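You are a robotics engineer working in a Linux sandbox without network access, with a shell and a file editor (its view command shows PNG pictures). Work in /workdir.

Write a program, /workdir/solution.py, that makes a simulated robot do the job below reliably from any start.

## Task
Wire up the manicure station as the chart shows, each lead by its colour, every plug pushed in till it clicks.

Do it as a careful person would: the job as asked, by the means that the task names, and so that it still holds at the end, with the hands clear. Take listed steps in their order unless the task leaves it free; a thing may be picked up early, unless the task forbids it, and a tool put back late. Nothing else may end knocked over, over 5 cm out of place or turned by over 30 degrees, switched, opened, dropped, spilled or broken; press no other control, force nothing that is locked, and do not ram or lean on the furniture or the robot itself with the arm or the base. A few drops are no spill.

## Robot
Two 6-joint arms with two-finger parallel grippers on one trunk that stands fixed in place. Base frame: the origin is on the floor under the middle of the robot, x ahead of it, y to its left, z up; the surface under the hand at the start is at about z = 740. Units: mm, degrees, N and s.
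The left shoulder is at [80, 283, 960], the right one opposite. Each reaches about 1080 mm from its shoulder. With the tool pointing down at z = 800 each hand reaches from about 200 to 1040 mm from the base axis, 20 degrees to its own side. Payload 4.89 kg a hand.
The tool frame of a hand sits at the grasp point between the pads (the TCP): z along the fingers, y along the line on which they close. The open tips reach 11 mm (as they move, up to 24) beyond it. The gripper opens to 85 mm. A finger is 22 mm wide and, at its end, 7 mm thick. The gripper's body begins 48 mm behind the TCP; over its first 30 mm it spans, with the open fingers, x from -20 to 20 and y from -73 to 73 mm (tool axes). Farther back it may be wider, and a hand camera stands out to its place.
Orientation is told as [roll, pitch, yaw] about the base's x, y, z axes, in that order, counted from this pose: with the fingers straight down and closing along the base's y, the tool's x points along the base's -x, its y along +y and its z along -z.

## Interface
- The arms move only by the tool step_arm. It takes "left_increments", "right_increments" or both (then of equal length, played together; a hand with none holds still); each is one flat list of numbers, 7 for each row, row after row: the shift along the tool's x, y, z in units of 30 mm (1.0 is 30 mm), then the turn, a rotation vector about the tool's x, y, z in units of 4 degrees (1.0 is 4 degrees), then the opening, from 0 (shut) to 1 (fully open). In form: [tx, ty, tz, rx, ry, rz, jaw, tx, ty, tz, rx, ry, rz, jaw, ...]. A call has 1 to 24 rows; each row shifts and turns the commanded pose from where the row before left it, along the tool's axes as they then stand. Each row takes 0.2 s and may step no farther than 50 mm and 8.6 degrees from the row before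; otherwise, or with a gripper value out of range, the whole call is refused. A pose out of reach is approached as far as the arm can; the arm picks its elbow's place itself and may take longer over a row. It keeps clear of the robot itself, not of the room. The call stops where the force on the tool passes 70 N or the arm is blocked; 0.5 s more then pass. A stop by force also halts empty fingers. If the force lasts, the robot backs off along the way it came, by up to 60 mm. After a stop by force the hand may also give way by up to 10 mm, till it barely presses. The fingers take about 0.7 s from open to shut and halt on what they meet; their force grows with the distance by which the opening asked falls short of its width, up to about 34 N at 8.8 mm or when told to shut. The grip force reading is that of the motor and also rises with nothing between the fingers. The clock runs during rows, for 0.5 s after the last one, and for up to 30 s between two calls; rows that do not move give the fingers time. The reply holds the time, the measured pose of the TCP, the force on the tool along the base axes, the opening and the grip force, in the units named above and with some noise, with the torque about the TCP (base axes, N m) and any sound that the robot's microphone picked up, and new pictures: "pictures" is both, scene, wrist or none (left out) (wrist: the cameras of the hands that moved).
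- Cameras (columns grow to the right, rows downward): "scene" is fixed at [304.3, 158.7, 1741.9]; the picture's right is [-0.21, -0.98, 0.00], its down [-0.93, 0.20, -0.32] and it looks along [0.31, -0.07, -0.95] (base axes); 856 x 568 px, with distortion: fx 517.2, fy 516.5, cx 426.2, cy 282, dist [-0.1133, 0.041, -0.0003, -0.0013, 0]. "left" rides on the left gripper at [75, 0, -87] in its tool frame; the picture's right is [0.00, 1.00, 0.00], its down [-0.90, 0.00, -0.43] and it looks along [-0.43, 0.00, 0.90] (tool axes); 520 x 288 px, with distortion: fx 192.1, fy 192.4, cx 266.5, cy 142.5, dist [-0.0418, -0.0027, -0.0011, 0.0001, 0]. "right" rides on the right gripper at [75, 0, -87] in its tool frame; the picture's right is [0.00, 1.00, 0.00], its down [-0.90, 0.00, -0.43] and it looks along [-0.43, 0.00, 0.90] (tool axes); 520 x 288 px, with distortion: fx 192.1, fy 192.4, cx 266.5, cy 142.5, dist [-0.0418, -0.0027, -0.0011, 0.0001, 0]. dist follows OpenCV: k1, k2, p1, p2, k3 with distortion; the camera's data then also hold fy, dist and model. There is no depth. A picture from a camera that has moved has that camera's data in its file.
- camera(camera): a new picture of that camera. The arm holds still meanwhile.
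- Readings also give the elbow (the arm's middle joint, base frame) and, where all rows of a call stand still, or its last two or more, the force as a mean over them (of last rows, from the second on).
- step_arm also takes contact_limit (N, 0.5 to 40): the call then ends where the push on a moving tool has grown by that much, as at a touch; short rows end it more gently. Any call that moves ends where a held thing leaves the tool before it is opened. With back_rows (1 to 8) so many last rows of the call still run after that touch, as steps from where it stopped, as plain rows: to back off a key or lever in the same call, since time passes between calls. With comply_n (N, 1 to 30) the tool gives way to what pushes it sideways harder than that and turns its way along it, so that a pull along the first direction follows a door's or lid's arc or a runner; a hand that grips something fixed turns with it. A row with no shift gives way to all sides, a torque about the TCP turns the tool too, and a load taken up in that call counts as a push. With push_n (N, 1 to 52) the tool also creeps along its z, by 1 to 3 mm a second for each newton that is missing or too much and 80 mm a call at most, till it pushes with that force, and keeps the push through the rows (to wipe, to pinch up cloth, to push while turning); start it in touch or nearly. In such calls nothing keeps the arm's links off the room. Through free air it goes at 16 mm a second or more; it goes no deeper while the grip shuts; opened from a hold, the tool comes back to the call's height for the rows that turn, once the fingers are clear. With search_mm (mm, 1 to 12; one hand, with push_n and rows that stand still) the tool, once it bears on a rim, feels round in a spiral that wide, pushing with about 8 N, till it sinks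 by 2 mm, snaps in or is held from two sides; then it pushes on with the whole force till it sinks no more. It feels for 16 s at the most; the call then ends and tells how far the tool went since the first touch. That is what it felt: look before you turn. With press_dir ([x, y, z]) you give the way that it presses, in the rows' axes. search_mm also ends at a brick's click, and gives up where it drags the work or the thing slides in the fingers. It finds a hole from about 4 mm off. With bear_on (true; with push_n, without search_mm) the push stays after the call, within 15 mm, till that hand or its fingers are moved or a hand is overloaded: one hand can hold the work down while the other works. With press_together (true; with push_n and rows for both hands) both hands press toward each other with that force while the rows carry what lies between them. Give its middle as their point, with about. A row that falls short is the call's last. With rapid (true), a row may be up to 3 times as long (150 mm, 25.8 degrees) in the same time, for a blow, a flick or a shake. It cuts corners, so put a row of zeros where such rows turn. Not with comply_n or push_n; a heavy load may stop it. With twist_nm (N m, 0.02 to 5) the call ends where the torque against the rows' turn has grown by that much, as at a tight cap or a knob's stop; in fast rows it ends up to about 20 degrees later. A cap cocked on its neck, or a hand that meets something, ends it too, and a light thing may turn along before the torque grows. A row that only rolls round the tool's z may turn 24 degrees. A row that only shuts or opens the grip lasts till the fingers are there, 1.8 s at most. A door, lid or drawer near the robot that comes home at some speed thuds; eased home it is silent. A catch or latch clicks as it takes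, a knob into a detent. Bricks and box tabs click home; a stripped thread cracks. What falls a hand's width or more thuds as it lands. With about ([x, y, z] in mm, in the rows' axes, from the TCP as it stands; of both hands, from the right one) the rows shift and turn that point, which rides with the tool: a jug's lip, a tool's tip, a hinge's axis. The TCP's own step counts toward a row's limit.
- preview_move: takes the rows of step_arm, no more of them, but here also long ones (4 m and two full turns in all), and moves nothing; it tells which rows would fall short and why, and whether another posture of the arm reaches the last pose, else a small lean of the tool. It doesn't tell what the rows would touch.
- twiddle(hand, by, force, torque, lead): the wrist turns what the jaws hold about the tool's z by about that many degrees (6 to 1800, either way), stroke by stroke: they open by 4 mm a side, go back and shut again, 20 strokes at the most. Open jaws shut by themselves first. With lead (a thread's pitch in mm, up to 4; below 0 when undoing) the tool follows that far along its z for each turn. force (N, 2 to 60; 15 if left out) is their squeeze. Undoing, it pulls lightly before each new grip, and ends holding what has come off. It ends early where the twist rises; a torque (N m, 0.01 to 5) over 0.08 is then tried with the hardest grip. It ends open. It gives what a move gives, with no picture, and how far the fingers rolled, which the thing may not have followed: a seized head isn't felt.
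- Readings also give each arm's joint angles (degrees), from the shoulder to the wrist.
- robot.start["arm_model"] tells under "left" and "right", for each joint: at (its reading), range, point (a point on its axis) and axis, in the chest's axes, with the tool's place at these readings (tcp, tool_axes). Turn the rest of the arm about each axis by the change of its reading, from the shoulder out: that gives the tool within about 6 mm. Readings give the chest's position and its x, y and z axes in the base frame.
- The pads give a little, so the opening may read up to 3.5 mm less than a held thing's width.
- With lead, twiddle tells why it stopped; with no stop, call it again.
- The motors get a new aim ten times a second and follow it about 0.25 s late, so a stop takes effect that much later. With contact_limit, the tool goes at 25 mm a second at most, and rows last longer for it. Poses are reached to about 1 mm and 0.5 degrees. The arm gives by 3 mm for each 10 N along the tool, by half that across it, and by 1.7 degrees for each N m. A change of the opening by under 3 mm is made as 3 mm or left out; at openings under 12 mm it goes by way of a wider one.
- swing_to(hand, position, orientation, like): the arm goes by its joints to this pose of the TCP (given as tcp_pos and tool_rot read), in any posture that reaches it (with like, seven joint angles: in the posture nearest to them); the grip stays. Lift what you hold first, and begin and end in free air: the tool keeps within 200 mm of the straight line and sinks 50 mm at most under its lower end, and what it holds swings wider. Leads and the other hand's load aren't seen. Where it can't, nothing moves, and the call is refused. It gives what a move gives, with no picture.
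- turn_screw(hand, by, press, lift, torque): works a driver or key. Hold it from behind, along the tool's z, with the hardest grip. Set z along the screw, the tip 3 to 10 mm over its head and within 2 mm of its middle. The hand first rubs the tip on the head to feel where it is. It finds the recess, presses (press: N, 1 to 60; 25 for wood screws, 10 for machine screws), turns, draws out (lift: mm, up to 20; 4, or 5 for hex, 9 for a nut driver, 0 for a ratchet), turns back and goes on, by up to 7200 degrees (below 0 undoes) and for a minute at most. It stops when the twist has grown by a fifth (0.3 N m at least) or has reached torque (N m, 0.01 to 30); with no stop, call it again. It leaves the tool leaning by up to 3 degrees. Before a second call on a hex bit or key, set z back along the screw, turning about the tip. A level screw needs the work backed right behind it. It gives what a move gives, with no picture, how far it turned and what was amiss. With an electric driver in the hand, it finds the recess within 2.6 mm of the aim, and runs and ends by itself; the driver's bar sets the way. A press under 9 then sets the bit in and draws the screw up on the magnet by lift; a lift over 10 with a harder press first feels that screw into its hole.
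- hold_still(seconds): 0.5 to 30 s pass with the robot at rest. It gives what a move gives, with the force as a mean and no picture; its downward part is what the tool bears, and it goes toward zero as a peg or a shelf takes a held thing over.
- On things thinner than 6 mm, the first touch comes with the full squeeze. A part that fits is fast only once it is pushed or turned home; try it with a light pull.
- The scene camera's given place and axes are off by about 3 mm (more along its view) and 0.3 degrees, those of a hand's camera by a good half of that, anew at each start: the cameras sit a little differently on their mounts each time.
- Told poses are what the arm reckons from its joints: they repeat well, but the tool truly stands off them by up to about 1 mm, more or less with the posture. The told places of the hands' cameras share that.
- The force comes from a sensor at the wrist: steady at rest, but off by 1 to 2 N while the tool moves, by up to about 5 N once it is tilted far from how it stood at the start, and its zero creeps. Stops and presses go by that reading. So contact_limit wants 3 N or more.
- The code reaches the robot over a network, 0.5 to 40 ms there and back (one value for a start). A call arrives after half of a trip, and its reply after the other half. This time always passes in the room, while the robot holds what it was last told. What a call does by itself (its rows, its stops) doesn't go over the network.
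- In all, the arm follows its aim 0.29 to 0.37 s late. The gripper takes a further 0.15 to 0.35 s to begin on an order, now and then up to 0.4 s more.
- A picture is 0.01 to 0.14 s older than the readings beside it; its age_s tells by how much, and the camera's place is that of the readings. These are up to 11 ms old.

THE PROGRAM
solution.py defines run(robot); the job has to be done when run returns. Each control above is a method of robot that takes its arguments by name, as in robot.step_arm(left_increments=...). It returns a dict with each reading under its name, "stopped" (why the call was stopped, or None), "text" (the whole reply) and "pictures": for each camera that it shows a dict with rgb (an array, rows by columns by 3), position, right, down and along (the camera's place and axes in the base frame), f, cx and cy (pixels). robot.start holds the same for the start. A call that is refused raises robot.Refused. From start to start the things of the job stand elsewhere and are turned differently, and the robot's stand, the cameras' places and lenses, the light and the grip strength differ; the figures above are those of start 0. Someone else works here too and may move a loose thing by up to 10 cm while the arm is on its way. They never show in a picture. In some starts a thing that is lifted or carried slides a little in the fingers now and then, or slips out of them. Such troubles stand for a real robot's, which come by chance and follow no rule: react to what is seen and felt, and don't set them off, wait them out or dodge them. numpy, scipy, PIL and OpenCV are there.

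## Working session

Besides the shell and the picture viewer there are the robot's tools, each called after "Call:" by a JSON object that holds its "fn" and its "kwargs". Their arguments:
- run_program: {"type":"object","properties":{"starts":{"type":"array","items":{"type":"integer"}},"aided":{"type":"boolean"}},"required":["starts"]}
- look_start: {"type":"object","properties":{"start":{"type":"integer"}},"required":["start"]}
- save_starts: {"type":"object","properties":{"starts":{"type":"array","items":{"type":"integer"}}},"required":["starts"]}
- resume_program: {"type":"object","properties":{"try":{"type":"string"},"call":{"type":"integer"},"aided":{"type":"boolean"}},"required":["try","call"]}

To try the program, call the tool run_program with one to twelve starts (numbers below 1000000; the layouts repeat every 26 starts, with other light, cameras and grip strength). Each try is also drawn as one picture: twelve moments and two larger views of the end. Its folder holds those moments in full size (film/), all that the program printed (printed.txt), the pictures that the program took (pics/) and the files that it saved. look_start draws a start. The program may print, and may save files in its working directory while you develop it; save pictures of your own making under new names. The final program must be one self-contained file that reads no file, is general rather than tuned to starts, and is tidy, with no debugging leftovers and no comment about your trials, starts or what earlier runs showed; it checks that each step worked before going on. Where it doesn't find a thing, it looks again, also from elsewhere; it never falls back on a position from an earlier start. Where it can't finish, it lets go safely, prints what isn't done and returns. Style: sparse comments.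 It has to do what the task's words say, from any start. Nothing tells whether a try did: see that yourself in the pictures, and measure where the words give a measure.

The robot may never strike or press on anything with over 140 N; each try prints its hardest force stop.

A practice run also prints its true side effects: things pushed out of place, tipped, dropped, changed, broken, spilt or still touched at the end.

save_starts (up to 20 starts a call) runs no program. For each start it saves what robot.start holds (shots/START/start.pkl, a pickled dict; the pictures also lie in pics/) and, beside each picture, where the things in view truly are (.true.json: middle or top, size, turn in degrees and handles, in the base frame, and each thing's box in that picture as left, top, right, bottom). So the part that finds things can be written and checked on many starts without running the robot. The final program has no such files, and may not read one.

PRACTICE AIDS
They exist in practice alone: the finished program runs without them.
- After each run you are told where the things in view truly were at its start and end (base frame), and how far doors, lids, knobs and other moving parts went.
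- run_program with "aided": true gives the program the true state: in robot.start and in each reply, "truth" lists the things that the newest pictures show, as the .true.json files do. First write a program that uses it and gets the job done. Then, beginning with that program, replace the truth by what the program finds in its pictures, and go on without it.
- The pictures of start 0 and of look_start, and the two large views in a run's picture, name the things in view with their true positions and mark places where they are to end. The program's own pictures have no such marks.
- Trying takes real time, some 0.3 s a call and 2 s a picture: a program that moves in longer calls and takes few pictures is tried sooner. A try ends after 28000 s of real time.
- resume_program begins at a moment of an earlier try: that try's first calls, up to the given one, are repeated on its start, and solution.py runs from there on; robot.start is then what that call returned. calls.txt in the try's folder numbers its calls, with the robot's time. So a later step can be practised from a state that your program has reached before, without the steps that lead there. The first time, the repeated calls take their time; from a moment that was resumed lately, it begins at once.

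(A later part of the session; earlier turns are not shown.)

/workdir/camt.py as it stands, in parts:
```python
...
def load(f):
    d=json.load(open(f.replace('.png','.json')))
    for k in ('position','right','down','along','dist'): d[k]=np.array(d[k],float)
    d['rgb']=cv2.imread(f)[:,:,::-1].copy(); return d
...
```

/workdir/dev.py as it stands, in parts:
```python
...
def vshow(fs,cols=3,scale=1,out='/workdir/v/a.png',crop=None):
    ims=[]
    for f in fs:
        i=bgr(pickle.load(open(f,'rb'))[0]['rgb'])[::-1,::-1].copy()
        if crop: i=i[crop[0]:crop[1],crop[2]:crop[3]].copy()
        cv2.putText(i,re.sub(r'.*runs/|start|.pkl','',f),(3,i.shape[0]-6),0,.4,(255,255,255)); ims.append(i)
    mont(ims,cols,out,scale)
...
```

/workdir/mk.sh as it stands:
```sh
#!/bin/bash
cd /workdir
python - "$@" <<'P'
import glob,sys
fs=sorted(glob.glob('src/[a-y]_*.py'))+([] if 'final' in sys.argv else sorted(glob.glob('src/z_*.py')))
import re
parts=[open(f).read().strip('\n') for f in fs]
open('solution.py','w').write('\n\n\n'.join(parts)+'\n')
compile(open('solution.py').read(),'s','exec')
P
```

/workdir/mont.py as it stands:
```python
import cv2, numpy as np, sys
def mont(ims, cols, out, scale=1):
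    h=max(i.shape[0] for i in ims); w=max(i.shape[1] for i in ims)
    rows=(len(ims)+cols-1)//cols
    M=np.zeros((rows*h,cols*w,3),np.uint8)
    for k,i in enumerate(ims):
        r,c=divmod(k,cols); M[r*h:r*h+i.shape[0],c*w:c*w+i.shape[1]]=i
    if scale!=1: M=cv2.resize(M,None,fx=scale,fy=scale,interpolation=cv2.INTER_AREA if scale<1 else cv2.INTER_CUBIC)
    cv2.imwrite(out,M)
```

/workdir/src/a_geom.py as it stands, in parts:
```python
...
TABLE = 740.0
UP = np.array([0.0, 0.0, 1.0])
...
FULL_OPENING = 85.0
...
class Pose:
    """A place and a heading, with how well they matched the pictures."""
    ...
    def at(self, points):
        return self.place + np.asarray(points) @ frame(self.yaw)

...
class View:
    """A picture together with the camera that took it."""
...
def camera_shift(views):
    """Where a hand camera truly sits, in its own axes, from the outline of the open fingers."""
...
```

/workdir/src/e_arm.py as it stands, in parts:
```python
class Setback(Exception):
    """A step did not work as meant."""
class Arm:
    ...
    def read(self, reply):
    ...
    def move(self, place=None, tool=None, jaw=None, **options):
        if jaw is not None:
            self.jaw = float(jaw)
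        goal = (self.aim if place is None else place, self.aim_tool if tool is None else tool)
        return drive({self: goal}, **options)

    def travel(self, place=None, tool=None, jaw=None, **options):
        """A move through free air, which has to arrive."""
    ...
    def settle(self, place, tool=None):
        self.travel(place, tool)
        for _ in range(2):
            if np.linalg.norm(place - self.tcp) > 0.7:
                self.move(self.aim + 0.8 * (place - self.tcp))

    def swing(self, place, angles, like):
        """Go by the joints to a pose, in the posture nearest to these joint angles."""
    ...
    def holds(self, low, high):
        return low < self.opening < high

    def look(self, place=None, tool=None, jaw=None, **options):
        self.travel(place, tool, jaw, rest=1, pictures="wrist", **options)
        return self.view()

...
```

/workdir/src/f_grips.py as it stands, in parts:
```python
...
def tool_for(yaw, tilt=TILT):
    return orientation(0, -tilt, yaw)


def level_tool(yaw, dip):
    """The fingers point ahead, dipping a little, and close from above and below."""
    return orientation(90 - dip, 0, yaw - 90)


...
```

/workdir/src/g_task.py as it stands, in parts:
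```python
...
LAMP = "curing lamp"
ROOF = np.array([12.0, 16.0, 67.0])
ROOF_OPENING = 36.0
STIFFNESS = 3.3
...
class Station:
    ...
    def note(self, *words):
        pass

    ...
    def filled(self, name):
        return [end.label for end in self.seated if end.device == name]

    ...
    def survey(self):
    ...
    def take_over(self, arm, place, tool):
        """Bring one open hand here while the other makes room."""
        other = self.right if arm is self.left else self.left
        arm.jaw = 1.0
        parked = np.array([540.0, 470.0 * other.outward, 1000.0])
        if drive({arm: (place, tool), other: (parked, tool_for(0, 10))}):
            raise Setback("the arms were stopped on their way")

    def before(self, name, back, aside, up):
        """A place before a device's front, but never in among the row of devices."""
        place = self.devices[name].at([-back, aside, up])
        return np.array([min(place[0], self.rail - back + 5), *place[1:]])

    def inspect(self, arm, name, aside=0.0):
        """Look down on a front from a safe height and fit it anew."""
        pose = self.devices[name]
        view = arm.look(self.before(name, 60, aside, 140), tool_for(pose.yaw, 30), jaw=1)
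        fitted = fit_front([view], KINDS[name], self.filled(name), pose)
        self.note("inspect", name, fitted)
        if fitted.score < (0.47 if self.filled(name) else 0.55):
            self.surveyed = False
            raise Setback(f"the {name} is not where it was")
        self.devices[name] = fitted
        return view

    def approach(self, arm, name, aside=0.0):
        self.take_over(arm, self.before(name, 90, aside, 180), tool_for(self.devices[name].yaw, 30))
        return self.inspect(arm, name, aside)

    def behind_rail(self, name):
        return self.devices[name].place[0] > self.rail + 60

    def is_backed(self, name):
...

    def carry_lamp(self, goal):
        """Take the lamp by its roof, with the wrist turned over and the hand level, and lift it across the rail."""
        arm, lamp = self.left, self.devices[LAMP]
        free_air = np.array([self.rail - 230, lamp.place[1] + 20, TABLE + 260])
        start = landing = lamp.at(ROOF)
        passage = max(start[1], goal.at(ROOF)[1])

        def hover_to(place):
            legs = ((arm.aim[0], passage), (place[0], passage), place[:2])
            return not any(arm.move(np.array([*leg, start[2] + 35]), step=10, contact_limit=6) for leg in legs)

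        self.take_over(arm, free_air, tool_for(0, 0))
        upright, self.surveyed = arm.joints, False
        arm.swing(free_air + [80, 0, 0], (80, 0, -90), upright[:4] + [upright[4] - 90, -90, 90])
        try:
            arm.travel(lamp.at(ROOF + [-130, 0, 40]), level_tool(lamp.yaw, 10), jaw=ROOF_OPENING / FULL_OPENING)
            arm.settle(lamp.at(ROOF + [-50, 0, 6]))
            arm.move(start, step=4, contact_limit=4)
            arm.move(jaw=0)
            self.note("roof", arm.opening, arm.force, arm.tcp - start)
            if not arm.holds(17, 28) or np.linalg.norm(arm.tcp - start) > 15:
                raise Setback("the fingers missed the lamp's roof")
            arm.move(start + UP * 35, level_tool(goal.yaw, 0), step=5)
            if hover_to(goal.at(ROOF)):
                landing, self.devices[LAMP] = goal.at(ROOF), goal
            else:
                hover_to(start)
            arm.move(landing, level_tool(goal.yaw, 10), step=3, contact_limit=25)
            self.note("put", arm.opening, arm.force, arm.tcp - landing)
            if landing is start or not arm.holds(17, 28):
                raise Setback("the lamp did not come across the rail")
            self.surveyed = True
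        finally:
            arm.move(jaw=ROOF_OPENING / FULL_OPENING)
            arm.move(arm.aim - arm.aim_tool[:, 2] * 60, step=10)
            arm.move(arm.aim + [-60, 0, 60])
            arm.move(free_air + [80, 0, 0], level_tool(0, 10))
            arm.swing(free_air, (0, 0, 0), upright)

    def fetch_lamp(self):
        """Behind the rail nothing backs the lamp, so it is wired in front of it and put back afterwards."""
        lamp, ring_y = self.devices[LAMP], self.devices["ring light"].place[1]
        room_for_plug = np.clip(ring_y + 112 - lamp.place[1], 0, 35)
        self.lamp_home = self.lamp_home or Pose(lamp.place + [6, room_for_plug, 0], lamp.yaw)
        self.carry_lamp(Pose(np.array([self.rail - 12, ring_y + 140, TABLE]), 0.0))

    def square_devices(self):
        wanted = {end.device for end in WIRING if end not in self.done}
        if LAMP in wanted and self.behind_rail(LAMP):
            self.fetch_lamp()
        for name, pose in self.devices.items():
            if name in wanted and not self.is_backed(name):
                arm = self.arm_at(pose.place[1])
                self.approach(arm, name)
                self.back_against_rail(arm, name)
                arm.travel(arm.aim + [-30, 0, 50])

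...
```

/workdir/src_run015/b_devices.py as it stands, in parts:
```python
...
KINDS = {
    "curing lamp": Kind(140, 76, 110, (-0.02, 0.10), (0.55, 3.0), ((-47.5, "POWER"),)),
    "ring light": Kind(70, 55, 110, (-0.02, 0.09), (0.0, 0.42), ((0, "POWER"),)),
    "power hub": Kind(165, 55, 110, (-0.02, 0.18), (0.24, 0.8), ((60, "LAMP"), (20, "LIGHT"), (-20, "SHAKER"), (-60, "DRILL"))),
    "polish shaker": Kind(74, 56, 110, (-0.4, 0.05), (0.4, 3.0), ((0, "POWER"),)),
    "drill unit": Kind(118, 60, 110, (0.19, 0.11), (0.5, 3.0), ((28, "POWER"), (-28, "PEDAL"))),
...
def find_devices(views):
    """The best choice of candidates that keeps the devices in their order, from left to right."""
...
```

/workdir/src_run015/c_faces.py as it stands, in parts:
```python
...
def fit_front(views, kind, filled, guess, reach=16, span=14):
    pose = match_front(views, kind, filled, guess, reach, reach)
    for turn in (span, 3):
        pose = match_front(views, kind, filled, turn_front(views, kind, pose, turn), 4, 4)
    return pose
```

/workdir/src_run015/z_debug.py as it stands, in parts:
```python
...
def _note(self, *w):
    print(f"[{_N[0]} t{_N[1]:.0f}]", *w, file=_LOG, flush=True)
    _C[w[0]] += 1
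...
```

```bash
cd /workdir && python - <<'P'
import re
s=open('src/g_task.py').read()
old=s[s.index("            arm.move(start + UP * 35, level_tool(goal.yaw, 0), step=5)\n"):s.index("        finally:\n            arm.move(jaw=ROOF_OPENING")]
new='''            arm.move(start + UP * 35, level_tool(goal.yaw, 0), step=5)
            crossed = hover_to(goal.at(ROOF)) or not hover_to(start) and False
            landing = goal.at(ROOF) if crossed else start
            for h in (25, 20, 15, 10, 5):
                arm.move(landing + UP * h, level_tool(goal.yaw, 3), step=3)
            crossed = crossed and arm.holds(17, 28)
            arm.move(jaw=ROOF_OPENING / FULL_OPENING)
            arm.move(landing, level_tool(goal.yaw, 10), step=2)
            self.note("put", arm.opening, arm.force, arm.tcp - landing)
            if not crossed:
                raise Setback("the lamp did not come across the rail")
            self.devices[LAMP], self.surveyed = goal, True
'''
s=s.replace(old,new)
s=s.replace("start = landing = lamp.at(ROOF)","start = lamp.at(ROOF)")
open('src/g_task.py','w').write(s)
P
cat > src/z_exp.py <<'P'
class _Verbose:
    def __init__(s, r): s._r = r; s.on = False
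    def __getattr__(s, k):
        f = getattr(s._r, k)
        if k != "step_arm" or not s.on: return f
        def g(**kw):
            kw["pictures"] = "wrist"; o = f(**kw)
            T = [(t["centre"], t["yaw"], t["tilt"]) for t in (o.get("truth") or []) if "lamp" in t["name"]]
            _note(None, "at", *(np.array(o["left_" + n]) for n in ("tcp_pos", "tool_rot", "wrist_force", "wrist_torque")), o["left_grip_width"], T); return o
        return g
def _run(robot):
    robot = _Verbose(robot)
    st = Station(robot); st.survey(); robot.on = True
    st.fetch_lamp()
    st.approach(st.left, LAMP)
P
./mk.sh
```

```text
(no output)
```

Call:
{"fn": "run_program", "kwargs": {"starts": [27,53], "aided": true}}

```text
start 27: the program ran to its end; ended at 59 s after 29 calls; force stops 0; side effects: none; picture: runs/020_start27/film.png
truly, at the start (base frame, mm): purple lead middle [575.0, 114.0, 742.0]; purple plug middle [689.0, 145.0, 746.0], turned -95.0 degrees; purple plug middle [682.0, 65.0, 746.0], turned -95.0 degrees; yellow lead middle [620.0, 403.0, 743.0]; yellow plug middle [735.0, 378.0, 746.0], turned -122.0 degrees; yellow plug middle [693.0, 310.0, 746.0], turned -122.0 degrees; green lead middle [598.0, -84.0, 743.0]; green plug middle [711.0, -49.0, 746.0], turned -92.0 degrees; green plug middle [708.0, -129.0, 746.0], turned -92.0 degrees; red lead middle [666.0, 116.0, 747.0]; red plug middle [754.0, 190.0, 746.0], turned -67.0 degrees; red plug middle [785.0, 117.0, 746.0], turned -67.0 degrees; blue lead middle [649.0, -296.0, 743.0]; blue plug middle [763.0, -238.0, 746.0], turned -81.0 degrees; blue plug middle [775.0, -317.0, 746.0], turned -81.0 degrees; desk ring light middle [905.0, 245.0, 861.0], turned -90.0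 degrees
truly, at the end (base frame, mm): purple lead middle [575.0, 114.0, 742.0]; purple plug middle [689.0, 145.0, 746.0], turned -95.0 degrees; purple plug middle [682.0, 65.0, 746.0], turned -95.0 degrees; yellow lead middle [620.0, 403.0, 743.0]; yellow plug middle [735.0, 378.0, 746.0], turned -122.0 degrees; yellow plug middle [693.0, 310.0, 746.0], turned -122.0 degrees; green lead middle [598.0, -84.0, 743.0]; green plug middle [711.0, -49.0, 746.0], turned -92.0 degrees; green plug middle [708.0, -129.0, 746.0], turned -92.0 degrees; red lead middle [666.0, 116.0, 747.0]; red plug middle [754.0, 190.0, 746.0], turned -67.0 degrees; red plug middle [785.0, 117.0, 746.0], turned -67.0 degrees; blue lead middle [649.0, -296.0, 743.0]; blue plug middle [763.0, -238.0, 746.0], turned -81.0 degrees; blue plug middle [775.0, -317.0, 746.0], turned -81.0 degrees; mini curing lamp middle [900.0, 382.0, 778.0], turned -93.0 degrees
setbacks 0 draws 0 calls 29 sim 59.1 real 53

start 53: the program ran to its end; ended at 57 s after 27 calls; force stops 0; side effects: none; picture: runs/020_start53/film.png
truly, at the start (base frame, mm): purple lead middle [575.0, 114.0, 742.0]; purple plug middle [689.0, 145.0, 746.0], turned -95.0 degrees; purple plug middle [682.0, 65.0, 746.0], turned -95.0 degrees; yellow lead middle [620.0, 403.0, 743.0]; yellow plug middle [735.0, 378.0, 746.0], turned -122.0 degrees; yellow plug middle [693.0, 310.0, 746.0], turned -122.0 degrees; green lead middle [598.0, -84.0, 743.0]; green plug middle [711.0, -49.0, 746.0], turned -92.0 degrees; green plug middle [708.0, -129.0, 746.0], turned -92.0 degrees; red lead middle [666.0, 116.0, 747.0]; red plug middle [754.0, 190.0, 746.0], turned -67.0 degrees; red plug middle [785.0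, 117.0, 746.0], turned -67.0 degrees; blue lead middle [649.0, -296.0, 743.0]; blue plug middle [763.0, -238.0, 746.0], turned -81.0 degrees; blue plug middle [775.0, -317.0, 746.0], turned -81.0 degrees; drill unit middle [884.0, -185.0, 770.0], turned -87.0 degrees
truly, at the end (base frame, mm): purple lead middle [575.0, 114.0, 742.0]; purple plug middle [689.0, 145.0, 746.0], turned -95.0 degrees; purple plug middle [682.0, 65.0, 746.0], turned -95.0 degrees; yellow lead middle [620.0, 403.0, 743.0]; yellow plug middle [735.0, 378.0, 746.0], turned -122.0 degrees; yellow plug middle [693.0, 310.0, 746.0], turned -122.0 degrees; green lead middle [598.0, -84.0, 743.0]; green plug middle [711.0, -49.0, 746.0], turned -92.0 degrees; green plug middle [708.0, -129.0, 746.0], turned -92.0 degrees; red lead middle [666.0, 116.0, 747.0]; red plug middle [754.0, 190.0, 746.0], turned -67.0 degrees; red plug middle [785.0, 117.0, 746.0], turned -67.0 degrees; blue lead middle [649.0, -296.0, 743.0]; blue plug middle [763.0, -238.0, 746.0], turned -81.0 degrees; blue plug middle [775.0, -317.0, 746.0], turned -81.0 degrees; mini curing lamp middle [939.0, 382.0, 793.0], turned -92.0 degrees
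Traceback (most recent call last):
  File "solution.py", line 1352, in run
    try: _run(_Robot(robot))
         ~~~~^^^^^^^^^^^^^^^
  File "solution.py", line 1371, in _run
    st.approach(st.left, LAMP)
    ~~~~~~~~~~~^^^^^^^^^^^^^^^
  File "solution.py", line 905, in approach
    return self.inspect(arm, name, aside)
           ~~~~~~~~~~~~^^^^^^^^^^^^^^^^^^
  File "solution.py", line 899, in inspect
    raise Setback(f"the {name} is not where it was")
<run_path>.Setback: the curing lamp is not where it was
setbacks 0 draws 0 calls 27 sim 57.3 real 52
```

```bash
cd /workdir && for s in 27 53; do echo == $s; tail -n +7 runs/020_start$s/log.txt | cut -c1-210; done
```

```text
== 27
[3 t5] rail 850.0740976251836
[4 t14] at [ 619.9  348.4 1000.5] [-0.2  0.1  0.1] [ 0.6 -0.2 -0.3] [0.  0.1 0. ] 85.2 []
[6 t20] at [860.4 343.9 846.5] [ 80.    0.2 -90.1] [-0.1 -0.8  2.2] [0.1 0.4 0.2] 35.6 []
[7 t21] at [939.5 343.7 812.5] [ 79.9   0.2 -90.1] [-0.1 -0.9  2.6] [0.1 0.4 0.2] 35.6 []
[8 t22] at [939.8 344.9 812.2] [ 79.9   0.2 -90. ] [ 0.3 -0.9  2.8] [0.1 0.5 0.2] 35.6 []
[9 t22] at [940.7 344.2 813.4] [ 79.9   0.2 -90.1] [ 1.  -0.8  3. ] [0.1 0.5 0.2] 35.6 []
[10 t26] at [988.7 344.1 805.6] [ 79.9   0.2 -90.1] [ 0.1 -0.4  2.7] [0.1 0.4 0.1] 35.6 [([1041.0, 327.0, 778.0], -93.0, 0)]
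[11 t27] at [988.6 343.9 806.8] [ 80.5   0.2 -90.1] [-2.4 -0.3  5.5] [0.1 0.1 0.1] 25.6 [([1040.0, 327.0, 778.0], -93.0, 0)]
[11 t27] roof 25.6 [-2.4 -0.3  5.5] [-1.4 -0.1 -0.2]
[12 t29] at [989.3 343.5 840.2] [ 89.8   0.3 -90. ] [ 0.7 -0.5 -1.7] [0.2 0.7 0.1] 22.0 [([1043.0, 327.0, 813.0], -93.0, 1)]
[13 t32] at [989.  398.  840.4] [ 89.8   0.3 -89.9] [ 0.8 -1.4 -2. ] [0.2 0.6 0.3] 22.0 [([1043.0, 382.0, 814.0], -93.0, 1)]
[14 t38] at [849.3 397.7 840.8] [ 89.8   0.2 -90. ] [ 0.8 -0.9 -1.2] [0.2 0.8 0.2] 22.0 [([904.0, 381.0, 814.0], -93.0, 1)]
[15 t39] at [849.4 397.5 841.1] [ 89.8   0.2 -90. ] [ 1.  -0.8 -1.4] [0.2 0.7 0.2] 22.0 [([904.0, 381.0, 814.0], -93.0, 1)]
[16 t40] at [849.5 397.6 831.3] [ 87.    0.1 -90. ] [-0.1 -0.9 -1. ] [0.2 0.8 0.2] 22.0 [([902.0, 381.0, 802.0], -93.0, 2)]
[17 t42] at [849.6 397.7 826.2] [ 87.    0.1 -90. ] [ 0.7 -0.4 -2. ] [0.2 0.7 0.1] 22.0 [([902.0, 381.0, 797.0], -93.0, 2)]
[18 t42] at [849.7 397.7 821.1] [ 87.    0.1 -90. ] [ 0.8 -0.8 -1. ] [0.2 0.8 0.2] 22.0 [([902.0, 381.0, 792.0], -93.0, 2)]
[19 t44] at [849.8 397.6 816.2] [ 87.    0.1 -90. ] [ 1.  -0.4 -1.4] [0.2 0.8 0.1] 22.0 [([902.0, 381.0, 787.0], -93.0, 2)]
[20 t45] at [849.  398.2 811. ] [ 87.    0.1 -90. ] [ 1.1 -0.3 -1.8] [0.2 0.7 0.1] 22.0 [([902.0, 382.0, 781.0], -93.0, 2)]
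[21 t46] at [848.9 398.1 811.4] [ 87.    0.1 -90. ] [-0.2 -0.9  2.8] [0.1 0.5 0.2] 36.8 [([900.0, 382.0, 778.0], -93.0, 0)]
[22 t47] at [848.6 397.9 806. ] [ 79.9   0.1 -90. ] [ 0.1 -0.1  2.9] [0.1 0.5 0.1] 36.8 [([900.0, 382.0, 778.0], -93.0, 0)]
[22 t47] put 36.8 [ 0.1 -0.1  2.9] [-1.5  0.2 -1. ]
[23 t48] at [848.7 397.9 805.9] [ 79.8   0.1 -90. ] [ 0.1 -0.4  2.8] [0.1 0.5 0.1] 36.8 [([900.0, 382.0, 778.0], -93.0, 0)]
[24 t50] at [790.1 397.9 816.8] [ 79.8   0.1 -90. ] [ 0.4 -0.4  2. ] [0.1 0.3 0.1] 36.8 [([900.0, 382.0, 778.0], -93.0, 0)]
[25 t51] at [729.3 397.4 876.8] [ 79.8   0.1 -89.9] [ 0.4 -0.9  3.1] [0.1 0.5 0.2] 36.8 [([900.0, 382.0, 778.0], -93.0, 0)]
[26 t52] at [699.7 347.  999.4] [ 79.8   0.1 -89.9] [ 0.1 -0.7  2.4] [0.1 0.4 0.1] 36.8 [([900.0, 382.0, 778.0], -93.0, 0)]
[28 t58] at [747.1 381.7 920.7] [  0.3 -29.9  -0.2] [ 0.8 -0.5  0.8] [0.1 0.2 0.1] 84.8 [([900.0, 382.0, 778.0], -93.0, 0)]
[29 t59] at [777.4 381.9 880.5] [ -0.1 -30.1   0. ] [-0.4 -0.2 -0.2] [ 0. -0.  0.] 84.8 [([900.0, 382.0, 778.0], -93.0, 0)]
[29 t59] inspect curing lamp <845.9,384.5 -3.4 s0.89>
== 53
[3 t5] rail 848.2744320891906
[4 t14] at [ 617.8  348.1 1000.5] [-0.2 -0.3 -0.3] [ 0.4 -0.8 -0.1] [0.1 0.1 0. ] 85.3 []
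[6 t20] at [851.5 344.  846.8] [ 80.1  -0.3 -90.1] [-0.8  0.  -1.2] [ 0.  -0.2  0.1] 35.6 []
[7 t21] at [931.3 344.3 813.4] [ 80.1  -0.2 -90.1] [-1.   0.1 -0.6] [ 0.  -0.2  0. ] 35.6 []
[8 t24] at [981.9 343.9 807.5] [ 80.1  -0.3 -90.1] [-0.6  0.2 -1. ] [-0.  -0.2  0. ] 35.6 [([1041.0, 327.0, 778.0], -93.0, 0)]
[9 t25] at [981.5 344.2 808. ] [ 80.9   0.2 -90.2] [-2.7 -1.5  0.7] [ 0.  -0.5  0. ] 24.5 [([1040.0, 327.0, 778.0], -93.0, 0)]
[9 t25] roof 24.5 [-2.7 -1.5  0.7] [0.5 0.2 1. ]
[10 t27] at [981.1 344.4 842.1] [ 90.    0.2 -89.9] [-1.  -0.2 -5.6] [0.1 0.1 0.1] 22.0 [([1043.0, 328.0, 815.0], -92.0, 1)]
[11 t30] at [981.6 400.  841.6] [ 90.    0.2 -89.9] [-0.6 -0.1 -6.1] [ 0.1 -0.   0.1] 22.0 [([1043.0, 384.0, 815.0], -93.0, 1)]
[12 t36] at [848.4 399.2 841.2] [ 90.    0.2 -89.9] [-0.3  0.  -5.7] [0.1 0.1 0.1] 22.0 [([910.0, 383.0, 814.0], -92.0, 1)]
[13 t37] at [848.5 399.2 841.1] [ 90.    0.2 -89.9] [-0.7 -0.3 -5.8] [0.1 0.  0.1] 22.0 [([910.0, 383.0, 814.0], -92.0, 1)]
[14 t38] at [848.4 399.2 831.8] [ 87.2   0.  -89.9] [-0.7  0.  -6. ] [0.1 0.  0.1] 22.0 [([908.0, 383.0, 802.0], -93.0, 2)]
[15 t39] at [848.1 399.2 828.3] [ 87.9   0.  -89.9] [-2.7 -0.3 -1.2] [ 0.1 -0.2  0.1] 22.0 [([908.0, 383.0, 799.0], -93.0, 1)]
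[16 t40] at [846.9 399.3 826. ] [ 89.   -0.1 -90. ] [-7.5 -0.5  5.5] [ 0.1 -0.8  0. ] 22.0 [([908.0, 383.0, 798.0], -93.0, 0)]
[17 t42] at [845.7 399.6 824. ] [ 89.9  -0.1 -90. ] [-11.3  -0.3  11.5] [ 0.1 -1.2  0. ] 22.0 [([907.0, 383.0, 797.0], -93.0, 1)]
[18 t42] at [846.8 399.5 820.2] [ 90.5   0.  -89.9] [-10.3   0.8  13. ] [ 0.1 -1.5  0.1] 22.3 [([909.0, 383.0, 795.0], -93.0, 3)]
[19 t44] at [848.5 399.3 812.2] [ 87.2  -0.1 -89.9] [-0.7 -0.2 -1.6] [ 0.  -0.3  0.1] 36.0 [([939.0, 382.0, 793.0], -92.0, 17)]
[20 t45] at [848.1 399.3 807.4] [ 80.3   0.2 -89.9] [-0.7  0.1 -1.3] [ 0.  -0.2  0.1] 36.0 [([939.0, 382.0, 793.0], -92.0, 17)]
[20 t45] put 36.0 [-0.7  0.1 -1.3] [-0.2 -0.1  0.4]
[21 t46] at [848.2 399.3 807.5] [ 80.3   0.2 -89.9] [-0.7  0.  -1.1] [ 0.  -0.2  0.1] 36.0 [([939.0, 382.0, 793.0], -92.0, 17)]
[22 t48] at [789.2 399.4 817.1] [ 80.3   0.2 -89.9] [ 0.   0.2 -0.9] [ 0.  -0.2  0.1] 36.0 [([939.0, 382.0, 793.0], -92.0, 17)]
[23 t49] at [728.4 399.  876.9] [ 80.3   0.2 -89.9] [-0.8  0.1 -0.9] [ 0.  -0.2  0.1] 36.0 [([939.0, 382.0, 793.0], -92.0, 17)]
[24 t50] at [697.9 347.4 999. ] [ 80.2   0.2 -89.9] [-0.5  0.3 -1.7] [ 0.  -0.3  0. ] 36.0 []
[26 t56] at [745.  383.5 919.4] [  0.1 -29.9   0. ] [-0.1 -0.8 -0.3] [ 0.1 -0.1  0.1] 85.0 [([939.0, 382.0, 793.0], -92.0, 17)]
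[27 t57] at [775.6 383.6 879.5] [  0. -30.   0.] [-0.3 -0.7 -0.3] [ 0.1 -0.1  0.1] 85.0 [([939.0, 382.0, 793.0], -92.0, 17)]
[27 t57] inspect curing lamp <844.6,396.6 -1.7 s0.30>
Traceback (most recent call last):
  File "solution.py", line 1352, in run
    try: _run(_Robot(robot))
         ~~~~^^^^^^^^^^^^^^^
  File "solution.py", line 1371, in _run
    st.approach(st.left, LAMP)
    ~~~~~~~~~~~^^^^^^^^^^^^^^^
  File "solution.py", line 905, in approach
    return self.inspect(arm, name, aside)
           ~~~~~~~~~~~~^^^^^^^^^^^^^^^^^^
  File "solution.py", line 899, in inspect
    raise Setback(f"the {name} is not where it was")
<run_path>.Setback: the curing lamp is not where it was
```

```bash
cd /workdir && cat sv.py | head -30; python - <<'P'
from dev import *
for d in ['runs/018_start1','runs/018_start27','runs/018_start53','runs/020_start27','runs/020_start53']:
    fs=[f'{d}/v{n:03d}_{s}.pkl' for n in (1,2,3) for s in ('left','right')]
    raw={s:[pickle.load(open(f,'rb')) for f in fs if s in f] for s in ('left','right')}
    views=[]
    for s in raw:
        sh=camera_shift([View(*a[:4]) for a in raw[s]]); views+=[View(*a[:4],sh) for a in raw[s]]
    p=find_devices(views)['curing lamp']
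    print(d,p,[fit_front(views,KINDS['curing lamp'],[],p,reach=r) for r in (12,24)], fit_front(views[:1],KINDS['curing lamp'],[],p,reach=24))
vshow(['runs/020_start53/v001_left.pkl','runs/020_start53/v002_left.pkl']+sorted(glob.glob('runs/018_start1/v43[0]*'))+sorted(glob.glob('runs/020_start27/v029*')),2,1.5)
for t in pickle.load(open('runs/020_start27/t001.pkl','rb')):
    if 'ring' in t['name'] or 'lamp' in t['name']: print(t)
P
```

```text
from dev import *
import sys
# first search view of every round; args: pattern [from to]
ims=[]
for d in sorted(glob.glob('runs/'+sys.argv[1])):
    L=open(d+'/log.txt').read(); rail=float(re.search(r' rail (\S+)',L)[1]); lines=L.split('\n'); prev=False
    for i,l in enumerate(lines):
        m=re.match(r'\[(\d+) t\d+\] loose (\w+)',l); first=m and not prev; prev=bool(m)
        if not first: continue
        n=int(m[1])
        if len(sys.argv)>2 and not int(sys.argv[2])<=n<=int(sys.argv[3]): continue
        v=vload(glob.glob(f'{d}/v{n:03d}_*')[0]); y0=v.tcp[1]; k=1.7
        pl=lattice(np.arange(rail+10,rail-320,-k),np.arange(y0+315,y0-315,-k),TABLE+3)[:,:,0]; im=bgr(v.sample(v.rgb,pl)*200/np.percentile(v.grey,80))
        nxt=[x for x in lines[i:i+9] if ' job ' in x]
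        cv2.putText(im,f'{d[9:]} {n} '+(nxt[0].split('> ')[1] if nxt else ''),(2,im.shape[0]-25),0,.4,(0,0,0)); ims.append(im)
mont(ims[:int(os.environ.get('N',20))],4,'v/a.png',1)
runs/018_start1 <978.0,328.0 0.0 s0.60> [<968.8,313.0 -7.9 s0.11>, <969.0,313.0 -8.2 s0.11>] <980.3,332.2 0.1 s0.42>
runs/018_start27 <975.0,328.0 0.0 s0.54> [<969.6,315.9 -8.7 s0.07>, <931.2,325.0 17.0 s0.14>] <969.9,313.1 -8.7 s0.36>
runs/018_start53 <969.0,328.0 0.0 s0.46> [<967.4,315.3 -7.9 s0.09>, <930.2,325.0 17.0 s0.09>] <966.4,314.6 -9.1 s0.38>
runs/020_start27 <978.0,328.0 0.0 s0.55> [<971.2,314.6 -13.7 s0.07>, <975.0,356.4 -11.9 s0.16>] <966.5,311.4 -17.0 s0.36>
runs/020_start53 <969.0,328.0 0.0 s0.47> [<966.3,317.3 -8.7 s0.08>, <927.8,325.9 17.0 s0.09>] <966.3,314.5 -9.1 s0.38>
```

View /workdir/v/a.png

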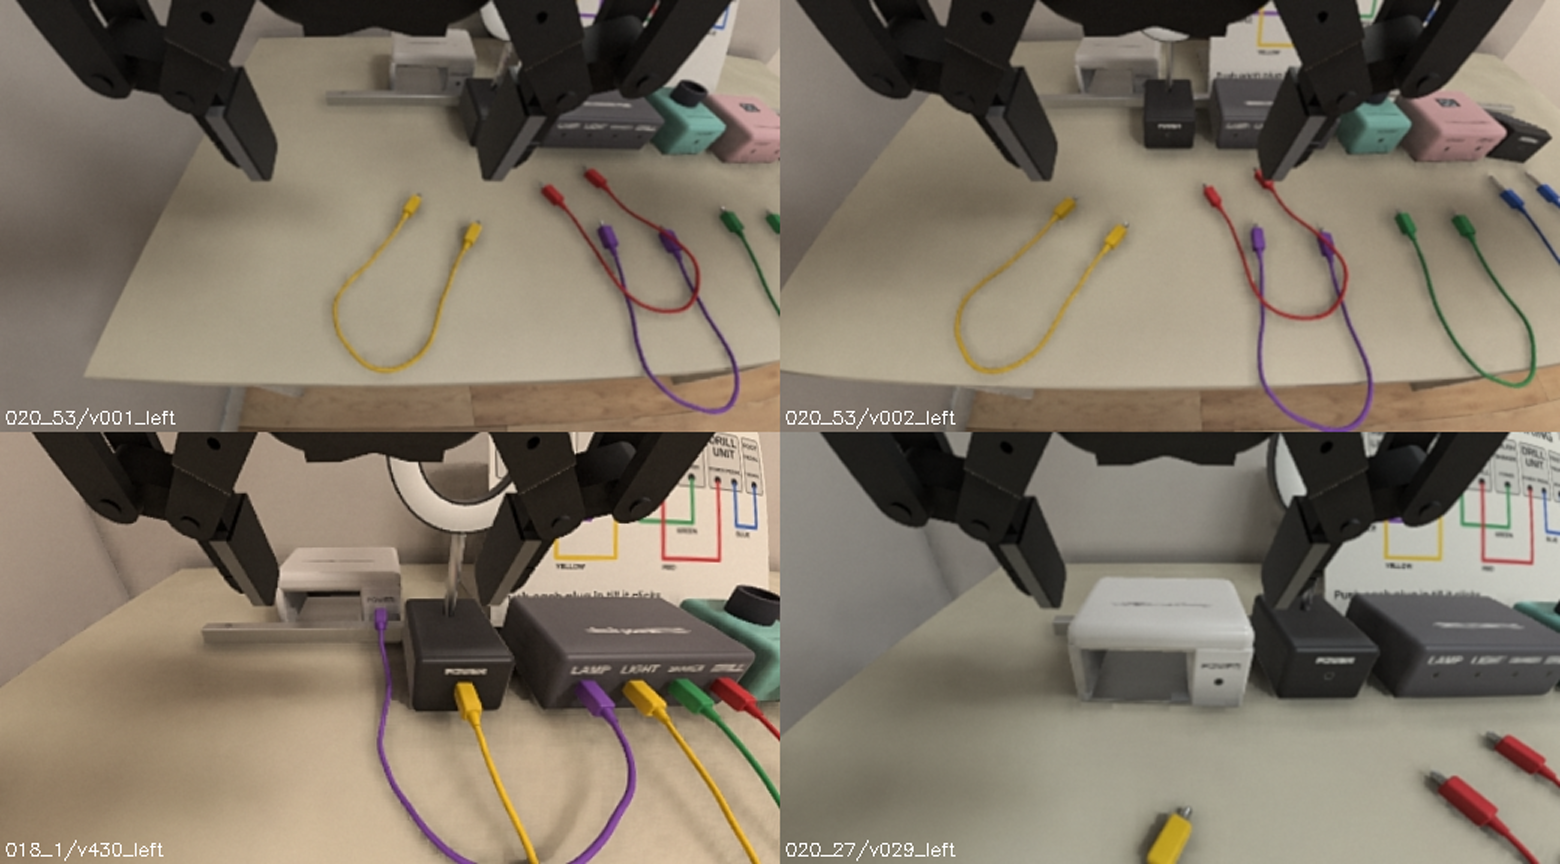

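```bash
cd /workdir && python - <<'P'
s=open('src/g_task.py').read()
old=s[s.index("    def before(self"):s.index("    def behind_rail")]
new='''    def before(self, name, back, aside, up):
        """A pose to look at a front from; behind the rail, that is through the gap beside the ring light."""
        pose = self.devices[name]
        place = pose.at([-back, aside, up])
        if name == LAMP and self.behind_rail(name):
            return np.array([place[0], self.devices["ring light"].place[1] + 160, place[2]]), tool_for(-25, 30)
        return np.array([min(place[0], self.rail - back + 5), *place[1:]]), tool_for(pose.yaw, 30)

    def inspect(self, arm, name, aside=0.0):
        """Look down on a front from a safe height and fit it anew."""
        view = arm.look(*self.before(name, 60, aside, 140), jaw=1)
        fitted = fit_front([view], KINDS[name], self.filled(name), self.devices[name], 24 if self.behind_rail(name) else 16)
        self.note("inspect", name, fitted)
        if fitted.score < (0.47 if self.filled(name) else 0.55):
            self.surveyed = False
            raise Setback(f"the {name} is not where it was")
        self.devices[name] = fitted
        return view

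    def approach(self, arm, name, aside=0.0):
        self.take_over(arm, *self.before(name, 90, aside, 180))
        return self.inspect(arm, name, aside)

'''
s=s.replace(old,new)
old=s[s.index("    def carry_lamp(self"):s.index("    def square_devices")]
new='''    def carry_lamp(self, goal):
        """Take the lamp by its roof, with the wrist turned over and the hand level, and lift it across the rail."""
        arm, lamp = self.left, self.devices[LAMP]
        free_air = np.array([self.rail - 230, lamp.place[1] + 20, TABLE + 260])
        start = lamp.at(ROOF)
        passage = max(start[1], goal.at(ROOF)[1])

        def hover_to(place):
            legs = ((arm.aim[0], passage), (place[0], passage), place[:2])
            return not any(arm.move(np.array([*leg, start[2] + 35]), step=10, contact_limit=6) for leg in legs)

        def set_down(pose):
            arm.move(pose.at(ROOF) + UP * 4, level_tool(pose.yaw, 3), step=3)
            held = arm.holds(*ROOF_WIDTHS)
            arm.move(jaw=ROOF_OPENING / FULL_OPENING)
            arm.move(pose.at(ROOF), level_tool(pose.yaw, 10), step=2)
            self.note("put", held, arm.force, arm.tcp - pose.at(ROOF))
            return held

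        self.take_over(arm, free_air, tool_for(0, 0))
        upright, self.surveyed = arm.joints, False
        arm.swing(free_air + [80, 0, 0], (80, 0, -90), upright[:4] + [upright[4] - 90, -90, 90])
        try:
            arm.travel(lamp.at(ROOF + [-130, 0, 40]), level_tool(lamp.yaw, 10), jaw=ROOF_OPENING / FULL_OPENING)
            arm.settle(lamp.at(ROOF + [-50, 0, 6]))
            arm.move(start, step=4, contact_limit=4)
            arm.move(jaw=0)
            self.note("roof", arm.opening, arm.force, arm.tcp - start)
            if not arm.holds(*ROOF_WIDTHS) or np.linalg.norm(arm.tcp - start) > 7:
                raise Setback("the fingers missed the lamp's roof")
            arm.move(start + UP * 35, level_tool(goal.yaw, 0), step=5)
            if not hover_to(goal.at(ROOF)):
                hover_to(start)
                set_down(lamp)
                raise Setback("something is in the lamp's way")
            if not set_down(goal):
                raise Setback("the lamp has slid out of the fingers")
            self.devices[LAMP], self.surveyed = goal, True
        finally:
            arm.move(jaw=ROOF_OPENING / FULL_OPENING)
            arm.move(arm.aim - arm.aim_tool[:, 2] * 60, step=10)
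            arm.move(arm.aim + [-60, 0, 60])
            arm.move(free_air + [80, 0, 0], level_tool(0, 10))
            arm.swing(free_air, (0, 0, 0), upright)

    def fetch_lamp(self):
        """Behind the rail nothing backs the lamp, so it is wired in front of it and put back afterwards."""
        self.approach(self.left, LAMP)
        lamp, ring_y = self.devices[LAMP], self.devices["ring light"].place[1]
        room_for_plug = np.clip(ring_y + 112 - lamp.place[1], 0, 35)
        self.lamp_home = self.lamp_home or Pose(lamp.place + [3, room_for_plug, 0], lamp.yaw)
        self.carry_lamp(Pose(np.array([self.rail - 20, ring_y + 140, TABLE]), 0.0))

'''
s=s.replace(old,new)
s=s.replace("ROOF = np.array([12.0, 16.0, 67.0])\n","ROOF = np.array([8.0, 16.0, 66.0])\nROOF_WIDTHS = (17, 28)\n")
open('src/g_task.py','w').write(s)
P
rm src/z_exp.py; ./mk.sh
```

```text
(no output)
```

Call:
{"fn": "run_program", "kwargs": {"starts": [27,53,79,105], "aided": true}}

```text
start 27: the program ran to its end; ended at 705 s after 445 calls; force stops 0; side effects: none; picture: runs/021_start27/film.png
truly, at the start (base frame, mm): purple lead middle [575.0, 114.0, 742.0]; purple plug middle [689.0, 145.0, 746.0], turned -95.0 degrees; purple plug middle [682.0, 65.0, 746.0], turned -95.0 degrees; yellow lead middle [620.0, 403.0, 743.0]; yellow plug middle [735.0, 378.0, 746.0], turned -122.0 degrees; yellow plug middle [693.0, 310.0, 746.0], turned -122.0 degrees; green lead middle [598.0, -84.0, 743.0]; green plug middle [711.0, -49.0, 746.0], turned -92.0 degrees; green plug middle [708.0, -129.0, 746.0], turned -92.0 degrees; red lead middle [666.0, 116.0, 747.0]; red plug middle [754.0, 190.0, 746.0], turned -67.0 degrees; red plug middle [785.0, 117.0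, 746.0], turned -67.0 degrees; blue lead middle [649.0, -296.0, 743.0]; blue plug middle [763.0, -238.0, 746.0], turned -81.0 degrees; blue plug middle [775.0, -317.0, 746.0], turned -81.0 degrees; desk ring light middle [905.0, 245.0, 861.0], turned -90.0 degrees
truly, at the end (base frame, mm): purple lead middle [811.0, 257.0, 755.0]; purple plug middle [972.0, 308.0, 770.0], turned -92.0 degrees; purple plug middle [836.0, 150.0, 770.0], turned -90.0 degrees; yellow lead middle [728.0, 173.0, 752.0]; yellow plug middle [837.0, 245.0, 770.0], turned -90.0 degrees; yellow plug middle [836.0, 110.0, 770.0], turned -90.0 degrees; green lead middle [728.0, 5.0, 753.0]; green plug middle [837.0, 70.0, 770.0], turned -90.0 degrees; green plug middle [836.0, -58.0, 770.0], turned -90.0 degrees; red lead middle [731.0, -67.0, 757.0]; red plug middle [836.0, 30.0, 770.0], turned -90.0 degrees; red plug middle [837.0, -154.0, 770.0], turned -91.0 degrees; blue lead middle [727.0, -262.0, 754.0]; blue plug middle [847.0, -211.0, 770.0], turned -90.0 degrees; blue plug middle [847.0, -318.0, 770.0], turned -90.0 degrees; desk ring light middle [906.0, 245.0, 861.0], turned -90.0 degrees
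setbacks 0 draws 0 calls 445 sim 705.1 real 864

start 53: the program ran to its end; ended at 715 s after 454 calls; force stops 0; side effects: none; picture: runs/021_start53/film.png
truly, at the start (base frame, mm): purple lead middle [575.0, 114.0, 742.0]; purple plug middle [689.0, 145.0, 746.0], turned -95.0 degrees; purple plug middle [682.0, 65.0, 746.0], turned -95.0 degrees; yellow lead middle [620.0, 403.0, 743.0]; yellow plug middle [735.0, 378.0, 746.0], turned -122.0 degrees; yellow plug middle [693.0, 310.0, 746.0], turned -122.0 degrees; green lead middle [598.0, -84.0, 743.0]; green plug middle [711.0, -49.0, 746.0], turned -92.0 degrees; green plug middle [708.0, -129.0, 746.0], turned -92.0 degrees; red lead middle [666.0, 116.0, 747.0]; red plug middle [754.0, 190.0, 746.0], turned -67.0 degrees; red plug middle [785.0, 117.0, 746.0], turned -67.0 degrees; blue lead middle [649.0, -296.0, 743.0]; blue plug middle [763.0, -238.0, 746.0], turned -81.0 degrees; blue plug middle [775.0, -317.0, 746.0], turned -81.0 degrees; drill unit middle [884.0, -185.0, 770.0], turned -87.0 degrees
truly, at the end (base frame, mm): purple lead middle [811.0, 255.0, 755.0]; purple plug middle [972.0, 308.0, 770.0], turned -89.0 degrees; purple plug middle [836.0, 149.0, 770.0], turned -91.0 degrees; yellow lead middle [728.0, 172.0, 752.0]; yellow plug middle [837.0, 245.0, 770.0], turned -90.0 degrees; yellow plug middle [837.0, 109.0, 770.0], turned -90.0 degrees; green lead middle [728.0, 5.0, 753.0]; green plug middle [836.0, 69.0, 770.0], turned -89.0 degrees; green plug middle [837.0, -57.0, 770.0], turned -90.0 degrees; red lead middle [731.0, -67.0, 757.0]; red plug middle [836.0, 29.0, 770.0], turned -90.0 degrees; red plug middle [836.0, -154.0, 770.0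], turned -90.0 degrees; blue lead middle [726.0, -262.0, 754.0]; blue plug middle [846.0, -210.0, 770.0], turned -90.0 degrees; blue plug middle [846.0, -318.0, 770.0], turned -90.0 degrees; desk ring light middle [906.0, 245.0, 861.0], turned -90.0 degrees
setbacks 0 draws 0 calls 454 sim 715.3 real 865

start 79: the program ran to its end; ended at 741 s after 447 calls; force stops 0; side effects: none; picture: runs/021_start79/film.png
truly, at the start (base frame, mm): purple lead middle [575.0, 114.0, 742.0]; purple plug middle [689.0, 145.0, 746.0], turned -95.0 degrees; purple plug middle [682.0, 65.0, 746.0], turned -95.0 degrees; yellow lead middle [620.0, 403.0, 743.0]; yellow plug middle [735.0, 378.0, 746.0], turned -122.0 degrees; yellow plug middle [693.0, 310.0, 746.0], turned -122.0 degrees; green lead middle [598.0, -84.0, 743.0]; green plug middle [711.0, -49.0, 746.0], turned -92.0 degrees; green plug middle [708.0, -129.0, 746.0], turned -92.0 degrees; red lead middle [666.0, 116.0, 747.0]; red plug middle [754.0, 190.0, 746.0], turned -67.0 degrees; red plug middle [785.0, 117.0, 746.0], turned -67.0 degrees; blue lead middle [649.0, -296.0, 743.0]; blue plug middle [763.0, -238.0, 746.0], turned -81.0 degrees; blue plug middle [775.0, -317.0, 746.0], turned -81.0 degrees; desk ring light middle [905.0, 245.0, 861.0], turned -90.0 degrees
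truly, at the end (base frame, mm): purple lead middle [809.0, 255.0, 755.0]; purple plug middle [970.0, 307.0, 770.0], turned -89.0 degrees; purple plug middle [836.0, 149.0, 770.0], turned -90.0 degrees; yellow lead middle [728.0, 172.0, 753.0]; yellow plug middle [837.0, 245.0, 770.0], turned -90.0 degrees; yellow plug middle [836.0, 109.0, 770.0], turned -90.0 degrees; green lead middle [728.0, 5.0, 753.0]; green plug middle [837.0, 69.0, 770.0], turned -90.0 degrees; green plug middle [837.0, -57.0, 770.0], turned -90.0 degrees; red lead middle [731.0, -67.0, 757.0]; red plug middle [835.0, 29.0, 770.0], turned -90.0 degrees; red plug middle [837.0, -154.0, 770.0], turned -90.0 degrees; blue lead middle [727.0, -263.0, 755.0]; blue plug middle [847.0, -210.0, 770.0], turned -90.0 degrees; blue plug middle [847.0, -319.0, 770.0], turned -90.0 degrees; desk ring light middle [906.0, 245.0, 861.0], turned -90.0 degrees
setbacks 1 draws 0 calls 447 sim 741.1 real 891

start 105: the program ran to its end; ended at 748 s after 455 calls; force stops 0; side effects: none; picture: runs/021_start105/film.png
truly, at the start (base frame, mm): purple lead middle [575.0, 114.0, 742.0]; purple plug middle [689.0, 145.0, 746.0], turned -95.0 degrees; purple plug middle [682.0, 65.0, 746.0], turned -95.0 degrees; yellow lead middle [620.0, 403.0, 743.0]; yellow plug middle [735.0, 378.0, 746.0], turned -122.0 degrees; yellow plug middle [693.0, 310.0, 746.0], turned -122.0 degrees; green lead middle [598.0, -84.0, 743.0]; green plug middle [711.0, -49.0, 746.0], turned -92.0 degrees; green plug middle [708.0, -129.0, 746.0], turned -92.0 degrees; red lead middle [666.0, 116.0, 747.0]; red plug middle [754.0, 190.0, 746.0], turned -67.0 degrees; red plug middle [785.0, 117.0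, 746.0], turned -67.0 degrees; blue lead middle [649.0, -296.0, 743.0]; blue plug middle [763.0, -238.0, 746.0], turned -81.0 degrees; blue plug middle [775.0, -317.0, 746.0], turned -81.0 degrees; drill unit middle [884.0, -185.0, 770.0], turned -87.0 degrees
truly, at the end (base frame, mm): purple lead middle [810.0, 256.0, 755.0]; purple plug middle [971.0, 308.0, 770.0], turned -89.0 degrees; purple plug middle [836.0, 151.0, 770.0], turned -91.0 degrees; yellow lead middle [727.0, 174.0, 753.0]; yellow plug middle [837.0, 245.0, 770.0], turned -90.0 degrees; yellow plug middle [836.0, 111.0, 770.0], turned -90.0 degrees; green lead middle [728.0, 7.0, 753.0]; green plug middle [837.0, 71.0, 770.0], turned -90.0 degrees; green plug middle [837.0, -57.0, 770.0], turned -90.0 degrees; red lead middle [731.0, -66.0, 756.0]; red plug middle [837.0, 31.0, 770.0], turned -90.0 degrees; red plug middle [837.0, -154.0, 770.0], turned -90.0 degrees; blue lead middle [726.0, -262.0, 754.0]; blue plug middle [847.0, -210.0, 770.0], turned -90.0 degrees; blue plug middle [846.0, -318.0, 770.0], turned -90.0 degrees; desk ring light middle [906.0, 245.0, 861.0], turned -90.0 degrees
setbacks 0 draws 0 calls 455 sim 747.7 real 912
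```

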